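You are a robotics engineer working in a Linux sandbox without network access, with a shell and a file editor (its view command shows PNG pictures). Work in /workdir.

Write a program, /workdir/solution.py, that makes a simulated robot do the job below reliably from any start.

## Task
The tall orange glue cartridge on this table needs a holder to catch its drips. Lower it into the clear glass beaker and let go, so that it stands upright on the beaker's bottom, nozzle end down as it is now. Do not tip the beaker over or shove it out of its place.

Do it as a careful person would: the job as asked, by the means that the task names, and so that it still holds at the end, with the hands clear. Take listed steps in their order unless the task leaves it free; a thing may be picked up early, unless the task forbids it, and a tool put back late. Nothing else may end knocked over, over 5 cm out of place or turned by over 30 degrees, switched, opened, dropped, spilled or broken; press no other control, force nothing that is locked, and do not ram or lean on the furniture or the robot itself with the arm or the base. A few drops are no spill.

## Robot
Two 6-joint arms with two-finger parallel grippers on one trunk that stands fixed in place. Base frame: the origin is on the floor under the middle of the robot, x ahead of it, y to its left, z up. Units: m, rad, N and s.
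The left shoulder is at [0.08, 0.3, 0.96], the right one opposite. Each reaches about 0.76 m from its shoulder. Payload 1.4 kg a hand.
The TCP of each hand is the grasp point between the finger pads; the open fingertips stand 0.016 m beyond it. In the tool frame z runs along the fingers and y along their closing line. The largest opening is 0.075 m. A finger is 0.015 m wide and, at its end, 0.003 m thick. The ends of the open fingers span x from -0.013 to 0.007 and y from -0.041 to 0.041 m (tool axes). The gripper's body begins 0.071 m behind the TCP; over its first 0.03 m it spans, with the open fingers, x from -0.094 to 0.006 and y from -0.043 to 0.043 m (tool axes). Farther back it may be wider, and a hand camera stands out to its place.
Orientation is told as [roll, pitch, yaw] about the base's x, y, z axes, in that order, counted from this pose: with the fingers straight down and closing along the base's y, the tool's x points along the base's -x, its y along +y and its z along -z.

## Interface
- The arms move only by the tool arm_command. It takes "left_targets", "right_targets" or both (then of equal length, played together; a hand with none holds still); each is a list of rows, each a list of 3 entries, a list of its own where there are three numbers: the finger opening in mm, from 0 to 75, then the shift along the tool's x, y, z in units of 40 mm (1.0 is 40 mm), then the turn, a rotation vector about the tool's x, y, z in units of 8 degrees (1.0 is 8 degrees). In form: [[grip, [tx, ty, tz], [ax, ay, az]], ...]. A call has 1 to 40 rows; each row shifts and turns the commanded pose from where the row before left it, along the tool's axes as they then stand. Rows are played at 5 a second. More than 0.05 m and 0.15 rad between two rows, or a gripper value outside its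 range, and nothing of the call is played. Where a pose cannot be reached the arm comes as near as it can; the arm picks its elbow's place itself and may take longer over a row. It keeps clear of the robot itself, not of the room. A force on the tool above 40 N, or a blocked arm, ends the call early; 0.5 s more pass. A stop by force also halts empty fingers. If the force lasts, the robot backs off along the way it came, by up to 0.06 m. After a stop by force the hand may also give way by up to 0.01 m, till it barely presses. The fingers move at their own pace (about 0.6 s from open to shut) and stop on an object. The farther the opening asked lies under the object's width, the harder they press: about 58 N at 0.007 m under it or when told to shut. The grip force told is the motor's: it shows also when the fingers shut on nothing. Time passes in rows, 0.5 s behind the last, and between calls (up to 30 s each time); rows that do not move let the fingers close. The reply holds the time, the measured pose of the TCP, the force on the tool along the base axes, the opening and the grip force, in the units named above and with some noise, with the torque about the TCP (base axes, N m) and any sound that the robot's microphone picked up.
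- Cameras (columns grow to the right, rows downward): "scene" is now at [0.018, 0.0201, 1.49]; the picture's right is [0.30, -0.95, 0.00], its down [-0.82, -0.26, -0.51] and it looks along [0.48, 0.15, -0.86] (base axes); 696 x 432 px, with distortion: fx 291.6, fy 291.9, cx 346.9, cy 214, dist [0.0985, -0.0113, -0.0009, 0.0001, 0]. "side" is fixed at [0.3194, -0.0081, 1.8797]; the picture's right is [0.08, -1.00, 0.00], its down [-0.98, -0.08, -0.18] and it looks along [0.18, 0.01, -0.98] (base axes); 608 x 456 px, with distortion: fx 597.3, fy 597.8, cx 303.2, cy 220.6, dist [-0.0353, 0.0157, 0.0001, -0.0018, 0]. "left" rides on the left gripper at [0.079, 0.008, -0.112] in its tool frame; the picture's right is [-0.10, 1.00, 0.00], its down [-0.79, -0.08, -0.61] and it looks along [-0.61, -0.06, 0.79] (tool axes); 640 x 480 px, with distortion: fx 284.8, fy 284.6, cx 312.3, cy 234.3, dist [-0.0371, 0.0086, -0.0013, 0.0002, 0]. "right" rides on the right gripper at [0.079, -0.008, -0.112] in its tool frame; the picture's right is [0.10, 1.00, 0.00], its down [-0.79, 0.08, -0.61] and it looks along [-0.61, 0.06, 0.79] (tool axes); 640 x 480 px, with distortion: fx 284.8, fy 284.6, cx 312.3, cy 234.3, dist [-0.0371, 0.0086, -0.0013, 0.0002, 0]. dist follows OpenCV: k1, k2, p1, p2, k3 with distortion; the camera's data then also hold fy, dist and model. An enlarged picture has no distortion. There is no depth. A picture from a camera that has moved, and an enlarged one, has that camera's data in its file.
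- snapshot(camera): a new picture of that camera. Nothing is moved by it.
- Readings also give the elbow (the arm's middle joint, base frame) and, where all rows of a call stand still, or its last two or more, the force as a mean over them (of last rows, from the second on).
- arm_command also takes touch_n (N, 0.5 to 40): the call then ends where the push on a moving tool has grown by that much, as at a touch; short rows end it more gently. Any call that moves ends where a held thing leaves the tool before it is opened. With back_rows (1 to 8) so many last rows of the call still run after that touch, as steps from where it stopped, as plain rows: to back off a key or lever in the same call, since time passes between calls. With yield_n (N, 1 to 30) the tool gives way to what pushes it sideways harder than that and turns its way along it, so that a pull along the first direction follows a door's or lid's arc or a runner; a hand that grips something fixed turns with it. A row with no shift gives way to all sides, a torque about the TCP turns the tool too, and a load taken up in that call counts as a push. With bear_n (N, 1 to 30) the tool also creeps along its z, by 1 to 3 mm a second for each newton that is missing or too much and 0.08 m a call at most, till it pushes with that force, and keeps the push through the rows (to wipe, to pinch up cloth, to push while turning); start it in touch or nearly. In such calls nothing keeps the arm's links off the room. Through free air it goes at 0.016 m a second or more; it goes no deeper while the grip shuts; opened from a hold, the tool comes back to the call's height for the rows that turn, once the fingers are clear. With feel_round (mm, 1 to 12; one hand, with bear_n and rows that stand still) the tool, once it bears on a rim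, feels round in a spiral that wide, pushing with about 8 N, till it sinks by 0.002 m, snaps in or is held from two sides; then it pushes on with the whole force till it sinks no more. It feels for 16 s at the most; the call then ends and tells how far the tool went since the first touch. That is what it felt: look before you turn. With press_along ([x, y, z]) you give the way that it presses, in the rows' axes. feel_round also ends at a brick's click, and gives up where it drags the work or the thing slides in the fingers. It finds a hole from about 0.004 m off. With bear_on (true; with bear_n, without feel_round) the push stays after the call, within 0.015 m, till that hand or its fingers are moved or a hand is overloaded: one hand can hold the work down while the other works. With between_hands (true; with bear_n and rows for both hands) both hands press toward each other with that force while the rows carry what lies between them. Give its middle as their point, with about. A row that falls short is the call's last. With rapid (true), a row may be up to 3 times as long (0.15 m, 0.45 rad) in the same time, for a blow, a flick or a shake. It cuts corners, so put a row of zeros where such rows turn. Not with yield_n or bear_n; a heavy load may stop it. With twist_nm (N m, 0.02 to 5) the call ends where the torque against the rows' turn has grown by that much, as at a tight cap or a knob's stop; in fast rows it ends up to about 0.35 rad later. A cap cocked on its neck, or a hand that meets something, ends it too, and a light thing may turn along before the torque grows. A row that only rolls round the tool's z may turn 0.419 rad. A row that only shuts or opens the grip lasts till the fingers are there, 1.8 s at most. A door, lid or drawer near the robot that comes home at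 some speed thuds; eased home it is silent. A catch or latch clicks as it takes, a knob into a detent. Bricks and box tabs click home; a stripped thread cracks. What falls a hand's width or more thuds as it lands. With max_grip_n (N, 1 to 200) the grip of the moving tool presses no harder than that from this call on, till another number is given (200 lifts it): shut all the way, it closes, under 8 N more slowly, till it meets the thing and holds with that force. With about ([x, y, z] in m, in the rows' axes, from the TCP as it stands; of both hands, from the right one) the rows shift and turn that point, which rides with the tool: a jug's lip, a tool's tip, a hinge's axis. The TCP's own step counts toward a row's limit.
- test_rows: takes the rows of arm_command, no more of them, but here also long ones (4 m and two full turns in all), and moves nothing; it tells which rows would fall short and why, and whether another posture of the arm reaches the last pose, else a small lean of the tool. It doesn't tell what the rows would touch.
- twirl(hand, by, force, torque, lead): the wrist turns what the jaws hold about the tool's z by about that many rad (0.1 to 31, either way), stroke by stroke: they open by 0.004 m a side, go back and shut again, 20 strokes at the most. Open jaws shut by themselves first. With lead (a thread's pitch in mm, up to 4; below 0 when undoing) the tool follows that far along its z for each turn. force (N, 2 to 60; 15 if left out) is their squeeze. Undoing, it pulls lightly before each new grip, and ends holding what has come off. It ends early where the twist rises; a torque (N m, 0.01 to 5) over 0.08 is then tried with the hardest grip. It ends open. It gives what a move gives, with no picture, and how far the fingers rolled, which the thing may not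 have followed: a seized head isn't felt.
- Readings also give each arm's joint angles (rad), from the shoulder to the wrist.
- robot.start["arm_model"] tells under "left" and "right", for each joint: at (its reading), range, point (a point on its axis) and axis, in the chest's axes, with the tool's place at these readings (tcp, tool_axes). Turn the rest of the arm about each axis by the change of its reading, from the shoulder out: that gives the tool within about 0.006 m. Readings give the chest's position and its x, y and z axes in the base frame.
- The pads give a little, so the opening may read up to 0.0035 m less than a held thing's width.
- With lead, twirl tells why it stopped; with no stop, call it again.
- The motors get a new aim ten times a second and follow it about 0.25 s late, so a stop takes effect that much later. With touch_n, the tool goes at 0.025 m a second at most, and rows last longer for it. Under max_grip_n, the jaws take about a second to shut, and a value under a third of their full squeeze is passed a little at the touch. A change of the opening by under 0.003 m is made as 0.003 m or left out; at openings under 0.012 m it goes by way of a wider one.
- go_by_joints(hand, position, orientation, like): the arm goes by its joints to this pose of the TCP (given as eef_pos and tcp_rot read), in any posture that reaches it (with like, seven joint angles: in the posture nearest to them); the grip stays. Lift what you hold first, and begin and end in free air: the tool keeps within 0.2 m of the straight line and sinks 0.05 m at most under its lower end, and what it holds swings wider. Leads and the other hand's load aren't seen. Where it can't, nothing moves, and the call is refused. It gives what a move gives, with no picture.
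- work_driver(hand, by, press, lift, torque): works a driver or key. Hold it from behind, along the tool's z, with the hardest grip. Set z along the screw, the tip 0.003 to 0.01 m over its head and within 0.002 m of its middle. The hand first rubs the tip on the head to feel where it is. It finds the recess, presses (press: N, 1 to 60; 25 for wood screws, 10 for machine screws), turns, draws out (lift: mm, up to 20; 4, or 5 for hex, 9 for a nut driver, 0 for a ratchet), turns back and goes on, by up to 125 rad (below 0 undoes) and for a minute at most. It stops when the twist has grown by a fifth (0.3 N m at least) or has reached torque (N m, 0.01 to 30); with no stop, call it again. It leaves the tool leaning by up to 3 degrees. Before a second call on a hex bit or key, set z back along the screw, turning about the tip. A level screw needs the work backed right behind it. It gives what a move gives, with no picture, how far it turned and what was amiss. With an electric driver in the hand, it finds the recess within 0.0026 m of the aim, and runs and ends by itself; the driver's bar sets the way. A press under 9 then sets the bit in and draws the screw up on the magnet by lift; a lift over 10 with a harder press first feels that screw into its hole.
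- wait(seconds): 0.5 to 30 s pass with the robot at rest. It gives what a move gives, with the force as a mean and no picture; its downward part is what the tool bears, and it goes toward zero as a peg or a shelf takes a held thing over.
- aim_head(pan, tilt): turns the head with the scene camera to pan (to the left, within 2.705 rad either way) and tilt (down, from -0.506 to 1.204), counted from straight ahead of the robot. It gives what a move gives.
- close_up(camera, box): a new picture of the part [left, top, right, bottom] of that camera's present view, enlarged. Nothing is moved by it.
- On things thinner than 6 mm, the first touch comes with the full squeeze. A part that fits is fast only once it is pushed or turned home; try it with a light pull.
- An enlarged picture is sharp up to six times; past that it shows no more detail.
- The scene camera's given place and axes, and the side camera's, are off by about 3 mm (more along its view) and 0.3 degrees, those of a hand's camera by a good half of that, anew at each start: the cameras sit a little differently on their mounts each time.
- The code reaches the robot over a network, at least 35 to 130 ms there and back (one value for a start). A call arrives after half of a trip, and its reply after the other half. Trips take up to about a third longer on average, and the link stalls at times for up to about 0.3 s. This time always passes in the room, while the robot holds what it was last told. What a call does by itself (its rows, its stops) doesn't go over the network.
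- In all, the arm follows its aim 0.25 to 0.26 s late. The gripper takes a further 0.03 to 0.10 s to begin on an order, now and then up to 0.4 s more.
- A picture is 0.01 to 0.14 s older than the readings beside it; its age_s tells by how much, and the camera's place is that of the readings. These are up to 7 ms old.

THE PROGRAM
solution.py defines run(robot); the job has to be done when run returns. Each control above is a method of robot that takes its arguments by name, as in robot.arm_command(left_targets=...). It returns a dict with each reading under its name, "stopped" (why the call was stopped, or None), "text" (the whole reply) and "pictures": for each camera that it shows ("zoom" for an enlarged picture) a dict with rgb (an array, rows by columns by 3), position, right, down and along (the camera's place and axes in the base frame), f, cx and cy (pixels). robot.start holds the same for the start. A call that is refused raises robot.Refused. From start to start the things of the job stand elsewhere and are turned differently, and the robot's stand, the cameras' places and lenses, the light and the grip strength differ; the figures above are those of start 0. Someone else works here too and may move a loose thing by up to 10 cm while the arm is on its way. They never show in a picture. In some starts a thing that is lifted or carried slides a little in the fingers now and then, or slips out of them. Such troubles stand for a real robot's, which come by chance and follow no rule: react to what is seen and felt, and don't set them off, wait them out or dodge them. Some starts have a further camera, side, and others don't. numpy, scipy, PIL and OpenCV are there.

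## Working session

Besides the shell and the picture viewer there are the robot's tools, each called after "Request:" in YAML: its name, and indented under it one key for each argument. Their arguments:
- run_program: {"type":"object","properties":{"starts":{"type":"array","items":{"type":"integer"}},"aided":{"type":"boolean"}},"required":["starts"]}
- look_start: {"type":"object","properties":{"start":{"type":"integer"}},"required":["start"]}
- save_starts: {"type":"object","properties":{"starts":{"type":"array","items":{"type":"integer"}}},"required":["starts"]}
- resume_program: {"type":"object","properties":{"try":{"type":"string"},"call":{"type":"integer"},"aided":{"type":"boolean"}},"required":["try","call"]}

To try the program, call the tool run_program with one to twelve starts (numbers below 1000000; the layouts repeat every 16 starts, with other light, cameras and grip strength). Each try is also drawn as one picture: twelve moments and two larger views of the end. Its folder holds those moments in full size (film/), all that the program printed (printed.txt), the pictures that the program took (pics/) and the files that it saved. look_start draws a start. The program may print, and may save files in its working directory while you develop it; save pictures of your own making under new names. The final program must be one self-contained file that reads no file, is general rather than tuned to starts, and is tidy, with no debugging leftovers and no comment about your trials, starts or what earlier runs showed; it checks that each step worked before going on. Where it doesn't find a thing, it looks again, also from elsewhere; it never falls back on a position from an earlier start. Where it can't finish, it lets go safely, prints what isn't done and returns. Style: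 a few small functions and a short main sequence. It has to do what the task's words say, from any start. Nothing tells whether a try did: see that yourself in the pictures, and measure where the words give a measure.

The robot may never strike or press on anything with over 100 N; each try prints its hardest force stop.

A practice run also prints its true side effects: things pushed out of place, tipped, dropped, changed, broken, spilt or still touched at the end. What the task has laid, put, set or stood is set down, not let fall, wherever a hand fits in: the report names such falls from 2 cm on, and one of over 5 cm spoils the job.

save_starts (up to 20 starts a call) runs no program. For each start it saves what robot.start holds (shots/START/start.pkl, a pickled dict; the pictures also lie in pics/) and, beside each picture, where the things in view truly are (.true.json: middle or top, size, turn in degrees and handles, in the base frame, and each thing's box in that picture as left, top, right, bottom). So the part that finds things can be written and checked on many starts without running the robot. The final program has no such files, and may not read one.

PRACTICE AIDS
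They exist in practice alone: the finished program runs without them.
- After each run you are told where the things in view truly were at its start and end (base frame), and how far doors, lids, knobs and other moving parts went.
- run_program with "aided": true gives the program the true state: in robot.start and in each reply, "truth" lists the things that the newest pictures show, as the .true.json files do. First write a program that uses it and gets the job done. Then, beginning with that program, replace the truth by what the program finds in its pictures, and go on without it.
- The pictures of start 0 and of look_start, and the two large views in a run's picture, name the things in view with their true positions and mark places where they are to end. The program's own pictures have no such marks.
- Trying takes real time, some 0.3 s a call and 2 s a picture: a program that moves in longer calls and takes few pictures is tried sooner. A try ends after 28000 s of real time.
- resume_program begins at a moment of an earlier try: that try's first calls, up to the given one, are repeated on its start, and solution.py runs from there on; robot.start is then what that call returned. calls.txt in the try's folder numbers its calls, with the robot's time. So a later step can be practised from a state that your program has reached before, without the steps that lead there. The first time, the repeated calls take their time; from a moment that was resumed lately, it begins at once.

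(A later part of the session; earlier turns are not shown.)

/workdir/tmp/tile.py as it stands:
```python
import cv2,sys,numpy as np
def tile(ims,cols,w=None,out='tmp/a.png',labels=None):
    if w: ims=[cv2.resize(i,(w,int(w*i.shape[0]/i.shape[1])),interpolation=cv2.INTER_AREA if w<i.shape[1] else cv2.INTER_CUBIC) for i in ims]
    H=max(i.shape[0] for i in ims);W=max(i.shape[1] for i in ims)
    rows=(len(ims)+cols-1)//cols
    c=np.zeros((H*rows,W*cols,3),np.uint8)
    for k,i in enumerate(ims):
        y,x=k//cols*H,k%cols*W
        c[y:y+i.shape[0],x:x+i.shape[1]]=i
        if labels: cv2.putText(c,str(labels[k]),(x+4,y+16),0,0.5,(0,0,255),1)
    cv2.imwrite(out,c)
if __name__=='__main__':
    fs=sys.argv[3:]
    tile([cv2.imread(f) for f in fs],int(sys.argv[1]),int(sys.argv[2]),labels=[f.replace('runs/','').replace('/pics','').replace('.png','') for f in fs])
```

View /workdir/tmp/a.png

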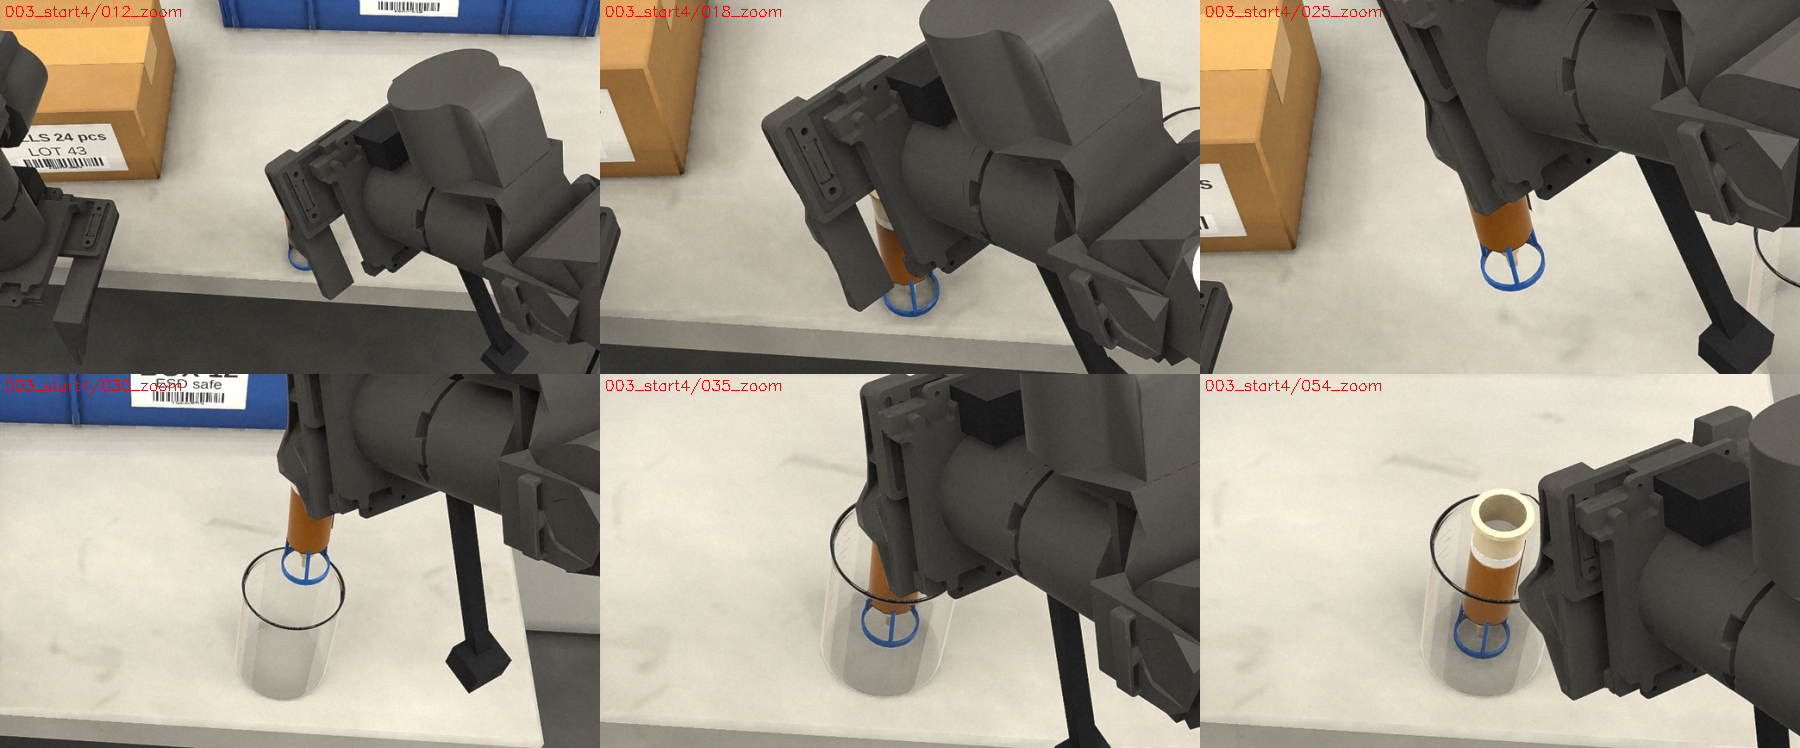

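```bash
cd /workdir; cat > solution.py <<'E'
import numpy as np, cv2, pickle
from scipy.spatial.transform import Rotation as Rot
UP=np.array([0,0,1.])
R0=np.diag([-1.,1,-1])
BASE={'left':np.array([0.06,0.3,0.96]),'right':np.array([0.06,-0.3,0.96])}
TABLE=0.85
def unit(v): return v/np.linalg.norm(v,axis=-1,keepdims=True)
def pose(r,h):
    return np.array(r[h+'_eef_pos']), Rot.from_euler('xyz',r[h+'_tcp_rot']).as_matrix()@R0
def ori(az,t):
    return Rot.from_euler('xyz',[0,-t,az]).as_matrix()@R0
def bearing(h,p): return np.arctan2(p[1]-BASE[h][1],p[0]-BASE[h][0])
def spare(h,p,R):
    w=p-R@[0.043,0,0.1666]-BASE[h]
    out=unit(w*[1,1,0]); u=unit(np.array([R[:,2]@out,R[2,2]]))
    r,z=np.array([w@out-0.02,w[2]])-0.074*u
    d=np.hypot(r,z)
    fore=np.arctan2(r,z)+np.arccos(np.clip((d*d+0.252**2-0.264**2)/(2*d*0.252),-1,1))
    pitch=np.arctan2(u[0],u[1])%(2*np.pi)-fore-0.24
    return min(0.516-d,d-0.12,(1.536-abs(pitch))*0.2)
HAND=np.array([[0.079,0,-0.112,0.022],[0.04,0,-0.12,0.01]]+[[0.002,s*y,z,0.006] for s in(-1,1) for y,z in((0.04,0.012),(0.045,-0.015),(0.055,-0.04),(0.07,-0.071),(0.03,-0.08))])
def clearance(p,R,discs):
    pts=p+HAND[:,:3]@R.T; best=1
    for c,r,top in discs:
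        side=np.linalg.norm(pts[:,:2]-c[:2],axis=1)-r
        best=min(best,(np.maximum(side,1.5*(pts[:,2]-top))-HAND[:,3]).min())
    return min(best,(pts[:,2]-TABLE-HAND[:,3]).min())
def raised(h,p,R,z):
    q=np.array([p[0],p[1],z]); back=unit((BASE[h]-p)*[1,1,0])
    for k in range(12):
        if spare(h,q,R)>0.015: break
        q=q+0.01*back
    return q
def pregrasp(g,R): return g+0.035*UP-0.035*unit(R[:,2]*[1,1,0])
def plan(C,B,others):
    best=[]
    for h in BASE:
        for t in np.radians(np.arange(50,86,5)):
            sc=[]
            for P,kind in((C,0),(B,1)):
                o=[]
                for off in np.radians(np.arange(-40,41,5)):
                    R=ori(bearing(h,P)+off,t); g=np.array([P[0],P[1],TABLE+0.102])
                    if kind==0:
                        sp=min(spare(h,g,R),spare(h,pregrasp(g,R),R))
                        d=others+[(B,0.038,TABLE+0.095)]
                        cl=min(clearance(g,R,d),clearance(pregrasp(g,R),R,d))
                    else:
                        sp=spare(h,g+0.125*UP,R); cl=clearance(g,R,others)
                    o.append((min(sp,0.04)+min(cl,0.04)-0.01*abs(off)-5*max(0,0.012-sp)-5*max(0,0.012-cl),off,sp,cl))
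                sc.append(max(o))
            best.append((sc[0][0]+sc[1][0]-0.02*abs(t-1.05)+(0.004 if h=='right' else 0),h,t,sc))
    return max(best)
class Arm:
    def __init__(s,robot,h):
        s.robot=robot;s.h=h;s.r=robot.start;s.grip=75
    def pose(s): return pose(s.r,s.h)
    def send(s,rows,**k):
        s.r=s.robot.arm_command(**{s.h+'_targets':rows},**k)
        h=s.h
        print('  t',s.r['time'],s.r[h+'_eef_pos'],s.r[h+'_tcp_rot'],'F',s.r[h+'_force'],'gap',s.r[h+'_finger_gap'],s.r[h+'_finger_force'],s.r['stopped'],[ (k,v) for k,v in s.r.items() if 'reach' in k or 'sound' in k or 'hear' in k])
    def move(s,p,R,step=0.025,**k):
        p0,Ra=s.pose()
        rv=Rot.from_matrix(Ra.T@R).as_rotvec()
        n=int(min(40,max(1,np.ceil(np.linalg.norm(p-p0)/step),np.ceil(np.linalg.norm(rv)/0.1))))
        rows=[]
        for i in range(n):
            Ri=Ra@Rot.from_rotvec(rv*i/n).as_matrix()
            rows.append([s.grip,list(Ri.T@(p-p0)/n/0.04),list(rv/n/np.radians(8))])
        s.send(rows,**k)
    def go(s,p,R,step=0.025,tol=0.003):
        print('go',np.round(p,4))
        for i in range(4):
            s.move(p,R,step)
            if np.linalg.norm(s.pose()[0]-p)<tol or s.r['stopped']: break
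    def hold(s,g,n=1,**k):
        s.grip=g
        s.send([[g,[0,0,0],[0,0,0]]]*n,**k)
LOG=[];T={}
def note(tag,r,arm=None):
    for t in r['truth']: T[t['name']]=t
    p=list(r['pictures'].values())[0]
    LOG.append((tag,p,r['truth'],None if arm is None else (arm.h,arm.pose(),arm.grip)))
    print('  truth',tag,[(t['name'][:4],t['centre'],t.get('tilt')) for t in r['truth'] if t['name'][:3] in('glu','lab')])
    return p
def zoom(robot,p,c,size,tag,arm=None):
    d=np.array(c)-p['position']
    u=p['cx']+p['f']*(d@p['right'])/(d@p['along']); v=p['cy']+p['f']*(d@p['down'])/(d@p['along'])
    h=size*p['f']/(d@p['along'])/2; w=h*1.6
    return note(tag,robot.close_up(camera='scene', box=[int(max(0,u-w)),int(max(0,v-h)),int(min(696,u+w)),int(min(432,v+h))]),arm)
def get(n): return np.array(T[n]['centre'])
def run(robot):
    try: main(robot)
    finally: pickle.dump(LOG,open('log.pkl','wb'))
def main(robot):
    for t in robot.start['truth']: T[t['name']]=t
    arms={h:Arm(robot,h) for h in BASE}
    for h,a in arms.items():
        p,R=a.pose(); s=np.sign(BASE[h][1])
        a.move(np.array([p[0]-0.02,p[1],1.0]),ori(0,0.3),0.04)
        a.move(np.array([0.36,s*0.46,1.10]),ori(s*0.5,1.05),0.04)
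    robot.aim_head(pan=-0.05,tilt=0.87)
    sc=note('scene',robot.snapshot(camera='scene'))
    zoom(robot,sc,[0.53,-0.03,0.9],0.5,'wide')
    for attempt in range(3):
        C,B=get('glue cartridge'),get('lab beaker')
        zoom(robot,sc,C,0.17,'cart');zoom(robot,sc,B,0.17,'beaker')
        K=get('shipping carton');ya=np.radians(T['shipping carton']['yaw'])
        others=[(K+Rot.from_euler('z',ya).apply([x,y,0]),0.01,0.95) for x in np.linspace(-.09,.09,10) for y in np.linspace(-.065,.065,8)]
        _,h,t,s=plan(C,B,others); print('plan',h,np.degrees(t),np.round(s,3).tolist())
        a=arms[h]
        g=np.array([C[0],C[1],0.952]);R=ori(bearing(h,C)+s[0][1],t)
        pre=pregrasp(g,R)
        a.go(raised(h,pre,R,1.07),R,tol=0.02)
        note('high',robot.snapshot(camera=h),a);zoom(robot,sc,[0.53,-0.03,0.9],0.5,'widehigh',a)
        if np.linalg.norm(get('glue cartridge')-C)>0.005: print('MOVED');continue
        a.go(pre,R,tol=0.005)
        note('pre',robot.snapshot(camera=h),a)
        if np.linalg.norm(get('glue cartridge')-C)>0.005: print('MOVED');a.go(raised(h,pre,R,1.07),R,tol=0.02);continue
        break
    a.go(g,R,0.012,0.002)
    note('at',robot.snapshot(camera=h),a)
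    a.hold(0,max_grip_n=30)
    note('held',robot.snapshot(camera=h),a);zoom(robot,sc,g-0.07*UP,0.17,'heldscene',a)
    a.go(g+0.02*UP,R,0.01,0.015)
    a.go(raised(h,g,R,1.08),R,0.015,0.01)
    note('lifted',robot.snapshot(camera=h),a);zoom(robot,sc,[0.53,-0.03,0.9],0.5,'widelift',a)
    if a.r[h+'_finger_gap']<0.02: print('LOST');return
    for i in range(3):
        B=get('lab beaker')
        R=ori(bearing(h,B)+s[1][1],t);o=np.array([B[0],B[1],1.072])
        a.go(o,R,0.015)
        note('over',robot.snapshot(camera=h),a);zoom(robot,sc,B+0.05*UP,0.2,'hover',a)
        if a.r[h+'_finger_gap']<0.02: print('LOST');zoom(robot,sc,[0.53,-0.03,0.9],0.5,'lost',a);return
        if np.linalg.norm(get('lab beaker')-B)<0.005: break
        print('MOVED beaker')
    o[:2]+=(B-get('glue cartridge'))[:2]
    for z in(1.035,1.0,0.97):
        o[2]=z;a.go(o,R,0.008,0.012);zoom(robot,sc,B+0.03*UP,0.2,'down',a)
    note('in',robot.snapshot(camera=h),a)
    short=0
    for i in range(12):
        p,R1=a.pose()
        a.move(np.array([o[0],o[1],p[2]-0.003]),R1,0.005)
        short=max(0,short+0.002-(p[2]-a.pose()[0][2]))
        if short>0.003: break
    note('bottom',robot.snapshot(camera=h),a);zoom(robot,sc,B,0.2,'bottomscene',a)
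    a.hold(46)
    p,R1=a.pose()
    a.move(p+0.012*UP,R1,0.004);a.hold(75)
    a.move(raised(h,pregrasp(p,R1),R1,1.05),R1,0.01)
    s=np.sign(BASE[h][1])
    a.move(np.array([0.36,s*0.46,1.10]),ori(s*0.5,1.05),0.04)
    zoom(robot,sc,B,0.2,'end',a)
E
```

```text
(no output)
```

Request:
run_program:
  starts: [0,1,3,14]
  aided: true

```text
start 0: the program ran to its end; ended at 52 s after 51 calls; force stops 0; side effects: none; picture: runs/004_start0/film.png
truly, at the start (base frame, m): glue cartridge middle [0.625, 0.078, 0.905], turned 23.0 degrees; lab beaker middle [0.533, 0.075, 0.897], turned -153.0 degrees; shipping carton middle [0.61, 0.35, 0.9], turned -84.0 degrees
truly, at the end (base frame, m): glue cartridge middle [0.542, 0.05, 0.909], turned 32.0 degrees; lab beaker middle [0.539, 0.053, 0.897], turned -162.0 degrees; shipping carton middle [0.61, 0.35, 0.9], turned -84.0 degrees; component reel middle [0.589, 0.754, 0.858], turned -91.0 degrees
 0.075, 0.897], 0)]
go [0.533 0.075 1.072]
  t 28.2 [0.5344, 0.0746, 1.0622] [0.003, -1.021, -0.45] F [-2.3, 2.0, -3.7] gap 0.0302 27.5 None []
  t 28.9 [0.5329, 0.0742, 1.0702] [0.002, -1.047, -0.445] F [-1.8, 1.9, -3.7] gap 0.0302 27.6 None []
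  truth over [('glue', [0.532, 0.079, 1.021], 2), ('lab ', [0.533, 0.075, 0.897], 0)]
  truth hover [('glue', [0.532, 0.079, 1.021], 2), ('lab ', [0.533, 0.075, 0.897], 0)]
go [0.534 0.071 1.035]
  t 30.6 [0.534, 0.0722, 1.0444] [0.002, -1.061, -0.447] F [3.4, -0.9, 1.1] gap 0.0302 27.2 None []
  truth down [('glue', [0.534, 0.077, 0.994], 2), ('lab ', [0.533, 0.075, 0.897], 0)]
go [0.534 0.071 1.   ]
  t 32.5 [0.534, 0.071, 1.0042] [-0.004, -1.058, -0.438] F [0.6, 0.0, 3.2] gap 0.0302 27.6 None []
  truth down [('glue', [0.534, 0.076, 0.955], 2), ('lab ', [0.533, 0.075, 0.897], 0)]
go [0.534 0.071 0.97 ]
  t 34.1 [0.5359, 0.0696, 0.9708] [-0.004, -1.047, -0.438] F [-0.2, -0.3, 1.9] gap 0.0302 27.2 None []
  truth down [('glue', [0.535, 0.075, 0.921], 2), ('lab ', [0.533, 0.075, 0.897], 0)]
  truth in [('glue', [0.535, 0.075, 0.921], 2), ('lab ', [0.533, 0.075, 0.897], 0)]
  t 35.0 [0.5338, 0.0709, 0.9654] [-0.004, -1.042, -0.438] F [2.0, 0.2, 0.8] gap 0.0302 26.9 None []
  t 35.8 [0.534, 0.0714, 0.9645] [-0.004, -1.046, -0.438] F [3.0, -1.1, 0.6] gap 0.0302 27.2 None []
  t 36.5 [0.5341, 0.0706, 0.9614] [-0.004, -1.046, -0.438] F [-0.4, 0.4, 1.7] gap 0.0302 27.4 None []
  t 37.3 [0.5337, 0.0711, 0.9592] [-0.004, -1.049, -0.438] F [0.5, -0.5, 1.1] gap 0.0302 26.8 None []
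  t 38.1 [0.5353, 0.07, 0.9591] [-0.005, -1.06, -0.438] F [0.1, 0.6, 3.0] gap 0.0302 27.4 None []
  t 38.9 [0.5364, 0.0697, 0.9592] [-0.005, -1.073, -0.436] F [2.4, -1.8, 2.8] gap 0.0302 27.1 None []
  truth bottom [('glue', [0.537, 0.074, 0.91], 2), ('lab ', [0.533, 0.075, 0.897], 0)]
  truth bottomscene [('glue', [0.537, 0.074, 0.91], 2), ('lab ', [0.533, 0.075, 0.897], 0)]
  t 40.0 [0.5365, 0.07, 0.959] [-0.003, -1.073, -0.436] F [1.4, -0.4, 1.3] gap 0.0462 0.0 None []
  t 41.3 [0.5323, 0.0716, 0.9545] [-0.002, -1.042, -0.438] F [-1.5, 0.1, -2.8] gap 0.0462 0.0 None []
  t 46.9 [0.5344, 0.069, 0.9609] [-0.03, -1.065, -0.417] F [-1.7, 0.0, -1.4] gap 0.0535 0.1 None []
  t 49.5 [0.5062, 0.085, 1.0438] [0.004, -1.051, -0.44] F [3.6, -1.6, -0.4] gap 0.075 0.0 None []
  t 52.2 [0.3567, 0.4582, 1.1064] [-0.007, -1.068, 0.508] F [-1.5, -1.2, -3.7] gap 0.075 0.0 None []
  truth end [('glue', [0.542, 0.05, 0.909], 0), ('lab ', [0.539, 0.053, 0.897], 0)]

start 1: the program ran to its end; ended at 57 s after 51 calls; force stops 0; side effects: beaker was pushed out of place; beaker is still touched; picture: runs/004_start1/film.png
truly, at the start (base frame, m): glue cartridge middle [0.698, 0.037, 0.905], turned 93.0 degrees; lab beaker middle [0.676, -0.054, 0.897], turned 6.0 degrees; shipping carton middle [0.61, 0.3, 0.9], turned -84.0 degrees; component reel middle [0.589, 0.704, 0.858], turned -91.0 degrees
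truly, at the end (base frame, m): glue cartridge middle [0.36, -0.461, 1.021], turned 20.0 degrees; lab beaker middle [0.348, -0.446, 1.014], turned -42.0 degrees; shipping carton middle [0.61, 0.3, 0.9], turned -84.0 degrees; component reel middle [0.589, 0.704, 0.858], turned -91.0 degrees
03 26.1 None []
  t 31.1 [0.6615, 0.0183, 1.0804] [0.003, -1.307, 0.66] F [14.1, 6.3, 3.2] gap 0.0303 25.3 None []
  truth lifted [('glue', [0.664, 0.013, 1.029], 2), ('lab ', [0.673, -0.053, 0.897], 0)]
  truth widelift [('glue', [0.664, 0.013, 1.029], 2), ('lab ', [0.673, -0.053, 0.897], 0)]
go [ 0.673 -0.053  1.072]
  t 33.2 [0.6725, -0.0519, 1.0727] [-0.014, -1.312, 0.4] F [-0.9, -0.6, -2.3] gap 0.0303 25.8 None []
  truth over [('glue', [0.673, -0.056, 1.022], 3), ('lab ', [0.673, -0.053, 0.897], 0)]
  truth hover [('glue', [0.673, -0.056, 1.022], 3), ('lab ', [0.673, -0.053, 0.897], 0)]
go [ 0.673 -0.05   1.035]
  t 35.1 [0.6739, -0.0505, 1.0462] [0.002, -1.323, 0.382] F [7.7, 3.4, 2.0] gap 0.0303 26.2 None []
  truth down [('glue', [0.675, -0.055, 0.996], 2), ('lab ', [0.673, -0.053, 0.897], 0)]
go [ 0.673 -0.05   1.   ]
  t 37.0 [0.6738, -0.0512, 1.0101] [0.002, -1.332, 0.382] F [0.1, 0.8, 1.8] gap 0.0303 25.7 None []
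  truth down [('glue', [0.676, -0.055, 0.961], 2), ('lab ', [0.673, -0.053, 0.897], 0)]
go [ 0.673 -0.05   0.97 ]
  t 39.0 [0.6729, -0.0501, 0.9697] [0.008, -1.307, 0.368] F [-0.6, -1.1, 0.8] gap 0.0303 26.1 None []
  truth down [('glue', [0.675, -0.056, 0.921], 2), ('lab ', [0.673, -0.053, 0.897], 0)]
  truth in [('glue', [0.675, -0.056, 0.921], 2), ('lab ', [0.673, -0.053, 0.897], 0)]
  t 40.1 [0.6729, -0.0505, 0.9656] [0.009, -1.306, 0.368] F [-2.0, -0.7, 2.1] gap 0.0303 25.3 None []
  t 40.9 [0.6735, -0.0503, 0.9638] [0.009, -1.309, 0.368] F [-1.3, -1.5, 2.0] gap 0.0303 25.6 None []
  t 41.8 [0.6743, -0.0505, 0.9638] [0.007, -1.316, 0.37] F [-3.7, -1.7, 0.7] gap 0.0303 26.1 None []
  t 42.6 [0.6744, -0.0492, 0.964] [0.009, -1.321, 0.37] F [3.4, 0.8, 2.6] gap 0.0303 25.6 None []
  truth bottom [('glue', [0.677, -0.056, 0.915], 2), ('lab ', [0.673, -0.053, 0.897], 0)]
  truth bottomscene [('glue', [0.677, -0.056, 0.915], 2), ('lab ', [0.673, -0.053, 0.897], 0)]
  t 43.9 [0.676, -0.0477, 0.9691] [0.031, -1.344, 0.349] F [1.3, -1.1, 1.6] gap 0.0465 0.0 None []
  t 45.3 [0.6758, -0.0478, 0.9697] [0.03, -1.339, 0.351] F [0.2, 0.3, -1.1] gap 0.0465 0.0 None []
  t 51.0 [0.6777, -0.0476, 0.9758] [0.051, -1.344, 0.323] F [3.3, 1.2, 0.7] gap 0.057 0.1 None []
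  t 53.4 [0.6403, -0.0623, 1.0196] [0.014, -1.262, 0.363] F [5.8, 1.7, -0.9] gap 0.057 0.1 None []
  t 56.6 [0.3586, -0.4584, 1.0863] [0.075, -1.03, -0.562] F [1.8, 0.3, -3.6] gap 0.057 0.1 None []
  truth end [('glue', [0.361, -0.461, 1.02], 19), ('lab ', [0.348, -0.446, 1.014], 18)]

start 3: the program ran to its end; ended at 44 s after 49 calls; force stops 0; side effects: none; picture: runs/004_start3/film.png
truly, at the start (base frame, m): glue cartridge middle [0.466, -0.134, 0.905], turned 141.0 degrees; lab beaker middle [0.484, -0.308, 0.897], turned -107.0 degrees; shipping carton middle [0.51, 0.25, 0.9], turned -84.0 degrees; component reel middle [0.489, 0.654, 0.858], turned -91.0 degrees; foam pad middle [0.75, 0.27, 0.863]
truly, at the end (base frame, m): glue cartridge middle [0.491, -0.311, 0.909], turned 115.0 degrees; lab beaker middle [0.484, -0.308, 0.897], turned -107.0 degrees; shipping carton middle [0.51, 0.25, 0.9], turned -84.0 degrees; component reel middle [0.489, 0.654, 0.858], turned -91.0 degrees
, 0.9733] [0.007, -1.04, 0.386] F [-3.0, -0.8, -3.0] gap 0.0295 30.1 None []
go [ 0.466 -0.134  1.08 ]
  t 25.9 [0.4664, -0.1352, 1.0816] [-0.005, -1.056, 0.389] F [3.2, 1.3, 1.0] gap 0.0295 30.4 None []
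  truth lifted [('glue', [0.468, -0.138, 1.014], 3), ('lab ', [0.484, -0.308, 0.897], 0)]
  truth widelift [('glue', [0.468, -0.138, 1.014], 3), ('lab ', [0.484, -0.308, 0.897], 0)]
go [ 0.484 -0.308  1.072]
  t 29.1 [0.4818, -0.3051, 1.0771] [0.017, -1.054, -0.03] F [-3.2, 0.5, -1.5] gap 0.0295 29.5 None []
  t 29.8 [0.4834, -0.3084, 1.0747] [0.009, -1.053, -0.03] F [-2.8, -0.6, -1.1] gap 0.0295 30.1 None []
  truth over [('glue', [0.482, -0.309, 1.008], 2), ('lab ', [0.484, -0.308, 0.897], 0)]
  truth hover [('glue', [0.482, -0.309, 1.008], 2), ('lab ', [0.484, -0.308, 0.897], 0)]
go [ 0.486 -0.307  1.035]
  t 31.5 [0.4867, -0.3068, 1.0363] [0.007, -1.049, -0.028] F [2.5, -0.6, 3.3] gap 0.0295 29.4 None []
  truth down [('glue', [0.485, -0.309, 0.97], 2), ('lab ', [0.484, -0.308, 0.897], 0)]
go [ 0.486 -0.307  1.   ]
  t 33.1 [0.4867, -0.3077, 0.9999] [0.0, -1.045, -0.021] F [-0.5, -0.2, 2.0] gap 0.0295 30.1 None []
  truth down [('glue', [0.485, -0.309, 0.934], 2), ('lab ', [0.484, -0.308, 0.897], 0)]
go [ 0.486 -0.307  0.97 ]
  t 34.5 [0.4889, -0.3075, 0.9753] [0.0, -1.065, -0.021] F [0.2, -0.3, 2.9] gap 0.0294 29.6 None []
  truth down [('glue', [0.488, -0.309, 0.91], 2), ('lab ', [0.484, -0.308, 0.897], 0)]
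  truth in [('glue', [0.488, -0.309, 0.91], 2), ('lab ', [0.484, -0.308, 0.897], 0)]
  t 35.5 [0.4897, -0.3081, 0.9756] [-0.002, -1.08, -0.019] F [1.3, 0.1, 5.2] gap 0.0294 29.0 None []
  t 36.3 [0.4899, -0.3072, 0.9753] [-0.002, -1.096, -0.017] F [3.3, -1.5, 3.9] gap 0.0293 29.7 None []
  truth bottom [('glue', [0.489, -0.309, 0.91], 2), ('lab ', [0.484, -0.308, 0.897], 0)]
  truth bottomscene [('glue', [0.489, -0.309, 0.91], 2), ('lab ', [0.484, -0.308, 0.897], 0)]
  t 37.8 [0.4903, -0.3076, 0.9758] [0.0, -1.1, -0.021] F [-0.6, -0.1, 0.4] gap 0.0463 0.1 None []
  t 39.1 [0.4816, -0.3073, 0.9694] [-0.009, -1.047, -0.011] F [0.2, 0.7, -3.2] gap 0.0463 0.1 None []
  t 40.1 [0.4821, -0.307, 0.9697] [-0.009, -1.045, -0.01] F [-0.2, -0.4, -3.1] gap 0.075 0.1 None []
  t 42.5 [0.4546, -0.3064, 1.0501] [-0.002, -1.105, -0.016] F [-2.3, -0.3, -4.3] gap 0.075 0.1 None []
  t 44.0 [0.3605, -0.459, 1.1018] [0.008, -1.054, -0.508] F [-1.3, 2.4, -3.9] gap 0.075 0.0 None []
  truth end [('glue', [0.491, -0.311, 0.909], 0), ('lab ', [0.484, -0.308, 0.897], 0)]

start 14: the program ran to its end; ended at 57 s after 53 calls; force stops 0; side effects: beaker was pushed out of place; beaker is still touched; picture: runs/004_start14/film.png
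truly, at the start (base frame, m): glue cartridge middle [0.661, 0.133, 0.905], turned 95.0 degrees; lab beaker middle [0.541, -0.051, 0.897], turned 10.0 degrees; shipping carton middle [0.56, 0.3, 0.9], turned -84.0 degrees
truly, at the end (base frame, m): glue cartridge middle [0.363, 0.455, 1.046], turned 131.0 degrees; lab beaker middle [0.36, 0.454, 1.034], turned 76.0 degrees; shipping carton middle [0.56, 0.3, 0.9], turned -84.0 degrees; component reel middle [0.539, 0.704, 0.858], turned -91.0 degrees
one []
  t 31.1 [0.5416, -0.052, 1.0732] [0.0, -1.051, -0.632] F [7.9, -6.0, 2.9] gap 0.0306 29.0 None []
  truth over [('glue', [0.543, -0.049, 1.024], 0), ('lab ', [0.541, -0.051, 0.897], 0)]
  truth hover [('glue', [0.543, -0.049, 1.024], 0), ('lab ', [0.541, -0.051, 0.897], 0)]
go [ 0.539 -0.053  1.035]
  t 32.9 [0.5386, -0.0549, 1.0377] [0.006, -1.051, -0.641] F [5.6, -3.7, 2.3] gap 0.0306 29.4 None []
  truth down [('glue', [0.539, -0.051, 0.988], 0), ('lab ', [0.541, -0.051, 0.897], 0)]
go [ 0.539 -0.053  1.   ]
  t 34.6 [0.538, -0.0537, 1.0046] [-0.012, -1.056, -0.62] F [8.5, -6.7, 2.6] gap 0.0306 28.8 None []
  truth down [('glue', [0.538, -0.051, 0.955], 1), ('lab ', [0.541, -0.051, 0.897], 0)]
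go [ 0.539 -0.053  0.97 ]
  t 36.3 [0.5383, -0.0539, 0.9822] [-0.011, -1.068, -0.62] F [0.6, -0.2, 2.4] gap 0.0306 29.0 None []
  t 37.3 [0.54, -0.0534, 0.9685] [0.003, -1.049, -0.632] F [-0.7, 0.5, 0.2] gap 0.0306 28.5 None []
  truth down [('glue', [0.54, -0.051, 0.92], 0), ('lab ', [0.541, -0.051, 0.897], 0)]
  truth in [('glue', [0.54, -0.051, 0.92], 0), ('lab ', [0.541, -0.051, 0.897], 0)]
  t 38.3 [0.5389, -0.0527, 0.9651] [0.004, -1.045, -0.632] F [1.0, -0.8, 2.2] gap 0.0306 28.2 None []
  t 39.0 [0.5386, -0.0529, 0.9639] [0.005, -1.047, -0.633] F [-0.2, -0.7, 2.1] gap 0.0306 29.1 None []
  t 39.9 [0.5386, -0.0523, 0.9601] [0.004, -1.047, -0.632] F [0.3, 0.4, 2.1] gap 0.0306 29.0 None []
  t 40.8 [0.5395, -0.0539, 0.9573] [0.003, -1.049, -0.634] F [0.0, -0.3, 1.4] gap 0.0306 28.9 None []
  t 41.5 [0.5402, -0.0537, 0.9573] [0.004, -1.054, -0.631] F [2.0, -1.1, 2.3] gap 0.0306 28.5 None []
  t 42.4 [0.5415, -0.0546, 0.9574] [0.003, -1.07, -0.632] F [0.6, -1.4, 1.9] gap 0.0306 29.5 None []
  truth bottom [('glue', [0.542, -0.053, 0.909], 1), ('lab ', [0.541, -0.051, 0.897], 0)]
  truth bottomscene [('glue', [0.542, -0.053, 0.909], 1), ('lab ', [0.541, -0.051, 0.897], 0)]
  t 43.5 [0.5402, -0.054, 0.9535] [0.003, -1.065, -0.634] F [-1.4, 0.4, 0.9] gap 0.0455 0.1 None []
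  t 45.0 [0.5382, -0.0523, 0.9532] [0.005, -1.044, -0.633] F [-0.7, 0.6, -2.7] gap 0.0455 0.2 None []
  t 50.5 [0.5381, -0.0522, 0.9533] [0.005, -1.042, -0.633] F [-2.2, 0.8, -1.4] gap 0.0499 0.0 None []
  t 53.4 [0.5086, -0.0314, 1.0296] [0.007, -1.007, -0.637] F [4.6, -2.9, -2.7] gap 0.0501 0.1 None []
  t 56.5 [0.3569, 0.4571, 1.0866] [-0.124, -1.038, 0.613] F [-2.2, -2.0, -5.4] gap 0.0501 0.1 None []
  truth end [('glue', [0.363, 0.456, 1.046], 3), ('lab ', [0.36, 0.454, 1.034], 3)]
```

```bash
cd /workdir; ls runs/004_start1; cat > tmp/lg.py <<'E'
import pickle,sys,cv2,numpy as np
sys.path.insert(0,'/workdir/tmp')
from tile import tile
def load(run): return pickle.load(open(f'/workdir/runs/{run}/log.pkl','rb'))
if __name__=='__main__':
    runs=sys.argv[1].split(',');tags=sys.argv[2].split(',');w=int(sys.argv[3]);cols=int(sys.argv[4]) if len(sys.argv)>4 else len(tags)
    ims=[];lab=[]
    for r in runs:
        L=load(r)
        for t in tags:
            e=[x for x in L if x[0]==t]
            if not e: ims.append(np.zeros((48,64,3),np.uint8));lab.append('');continue
            ims.append(e[-1][1]['rgb'][:,:,::-1].copy());lab.append(r+' '+t)
    tile(ims,cols,w,labels=lab)
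E
python3 tmp/lg.py 004_start0,004_start1,004_start3,004_start14 at,held,lifted,bottom 480; for s in 1 3; do grep -A12 "truth pre" runs/004_start$s/printed.txt | cut -c1-150; grep plan runs/004_start$s/printed.txt; done
```

```text
calls.txt
film
film.png
log.pkl
pics
printed.txt
solution.py
  truth pre [('glue', [0.698, 0.037, 0.905], 0), ('lab ', [0.676, -0.054, 0.897], 0)]
go [0.698 0.037 0.952]
  t 19.6 [0.6966, 0.0372, 0.9726] [-0.047, -1.344, 0.712] F [-12.0, -6.3, -1.4] gap 0.075 0.0 None []
  t 20.7 [0.7001, 0.0372, 0.9566] [-0.021, -1.316, 0.681] F [-15.6, -7.7, -0.5] gap 0.075 0.0 None []
  t 21.5 [0.7014, 0.0377, 0.9567] [-0.021, -1.327, 0.681] F [7.9, 3.1, 0.8] gap 0.075 0.1 None []
  t 22.3 [0.7001, 0.0383, 0.9568] [-0.026, -1.335, 0.686] F [8.7, 4.5, 1.8] gap 0.075 0.1 None []
  truth at [('glue', [0.698, 0.037, 0.905], 0), ('lab ', [0.676, -0.054, 0.898], 0)]
  t 25.1 [0.6993, 0.0378, 0.9556] [-0.021, -1.326, 0.679] F [4.2, 0.9, 0.7] gap 0.0303 26.1 None []
  truth held [('glue', [0.703, 0.029, 0.905], 2), ('lab ', [0.673, -0.053, 0.898], 0)]
  truth heldscene [('glue', [0.703, 0.029, 0.905], 2), ('lab ', [0.673, -0.053, 0.898], 0)]
go [0.698 0.037 0.972]
  t 26.4 [0.6924, 0.0349, 0.9556] [0.037, -1.255, 0.625] F [-10.7, -5.3, -1.6] gap 0.0303 25.4 None []
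  t 27.4 [0.6965, 0.0367, 0.9653] [0.031, -1.288, 0.63] F [-12.7, -7.7, -1.6] gap 0.0303 26.0 None []
plan right 75.0 [[0.037, 0.175, 0.023, 0.016], [0.072, 0.0, 0.04, 0.033]]
  truth pre [('glue', [0.466, -0.134, 0.905], 0), ('lab ', [0.484, -0.308, 0.897], 0)]
go [ 0.466 -0.134  0.952]
  t 16.6 [0.4595, -0.1362, 0.9432] [-0.003, -1.026, 0.393] F [-4.5, -1.3, -1.1] gap 0.075 0.1 None []
  t 17.4 [0.4686, -0.1333, 0.9559] [-0.002, -1.058, 0.389] F [-5.2, -1.6, -1.6] gap 0.075 0.1 None []
  t 18.2 [0.4685, -0.133, 0.9552] [-0.001, -1.056, 0.389] F [0.1, -0.1, 2.1] gap 0.075 0.1 None []
  t 19.0 [0.4672, -0.1337, 0.9526] [0.0, -1.049, 0.389] F [2.2, 1.4, 2.2] gap 0.075 0.0 None []
  truth at [('glue', [0.466, -0.134, 0.905], 0), ('lab ', [0.484, -0.308, 0.897], 0)]
  t 21.4 [0.4668, -0.1335, 0.9521] [0.0, -1.049, 0.389] F [-0.4, 0.1, 1.1] gap 0.0313 30.3 None []
  truth held [('glue', [0.466, -0.134, 0.905], 0), ('lab ', [0.484, -0.308, 0.897], 0)]
  truth heldscene [('glue', [0.466, -0.134, 0.905], 0), ('lab ', [0.484, -0.308, 0.897], 0)]
go [ 0.466 -0.134  0.972]
  t 22.5 [0.4608, -0.1359, 0.9553] [0.002, -1.009, 0.389] F [-0.1, 1.3, -3.4] gap 0.0313 30.0 None []
  t 23.8 [0.4652, -0.1339, 0.9733] [0.007, -1.04, 0.386] F [-3.0, -0.8, -3.0] gap 0.0295 30.1 None []
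plan right 59.99999999999999 [[0.08, 0.0, 0.15, 0.055], [0.08, 0.0, 0.166, 0.068]]
```

View /workdir/tmp/a.png

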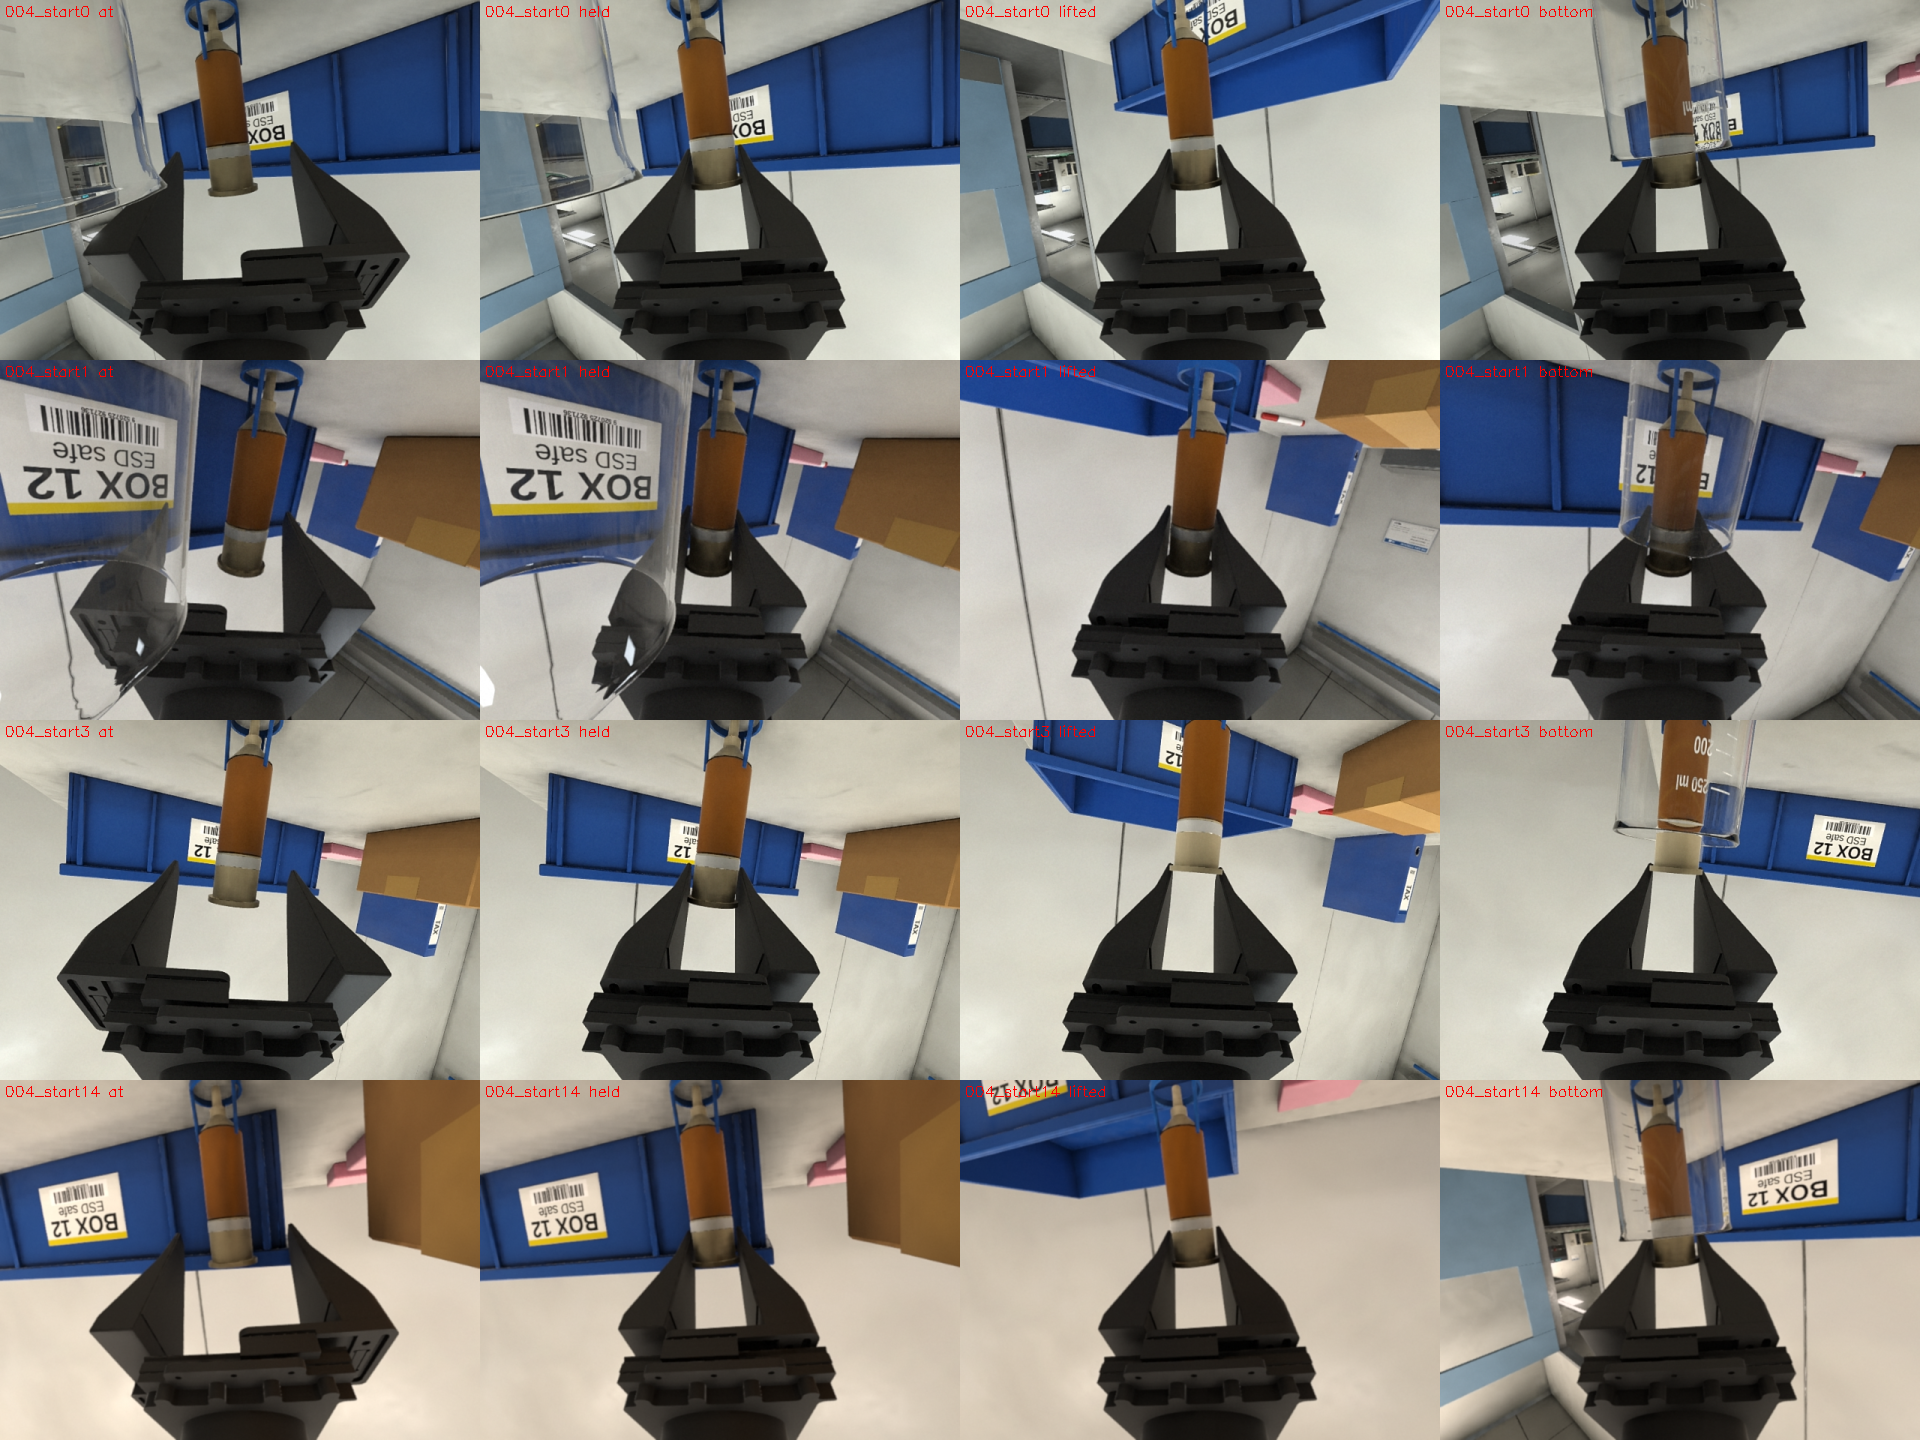

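```bash
cd /workdir; python3 tmp/lg.py 004_start0,004_start1,004_start3,004_start14 wide,cart,beaker,hover 480
```

```text
(no output)
```

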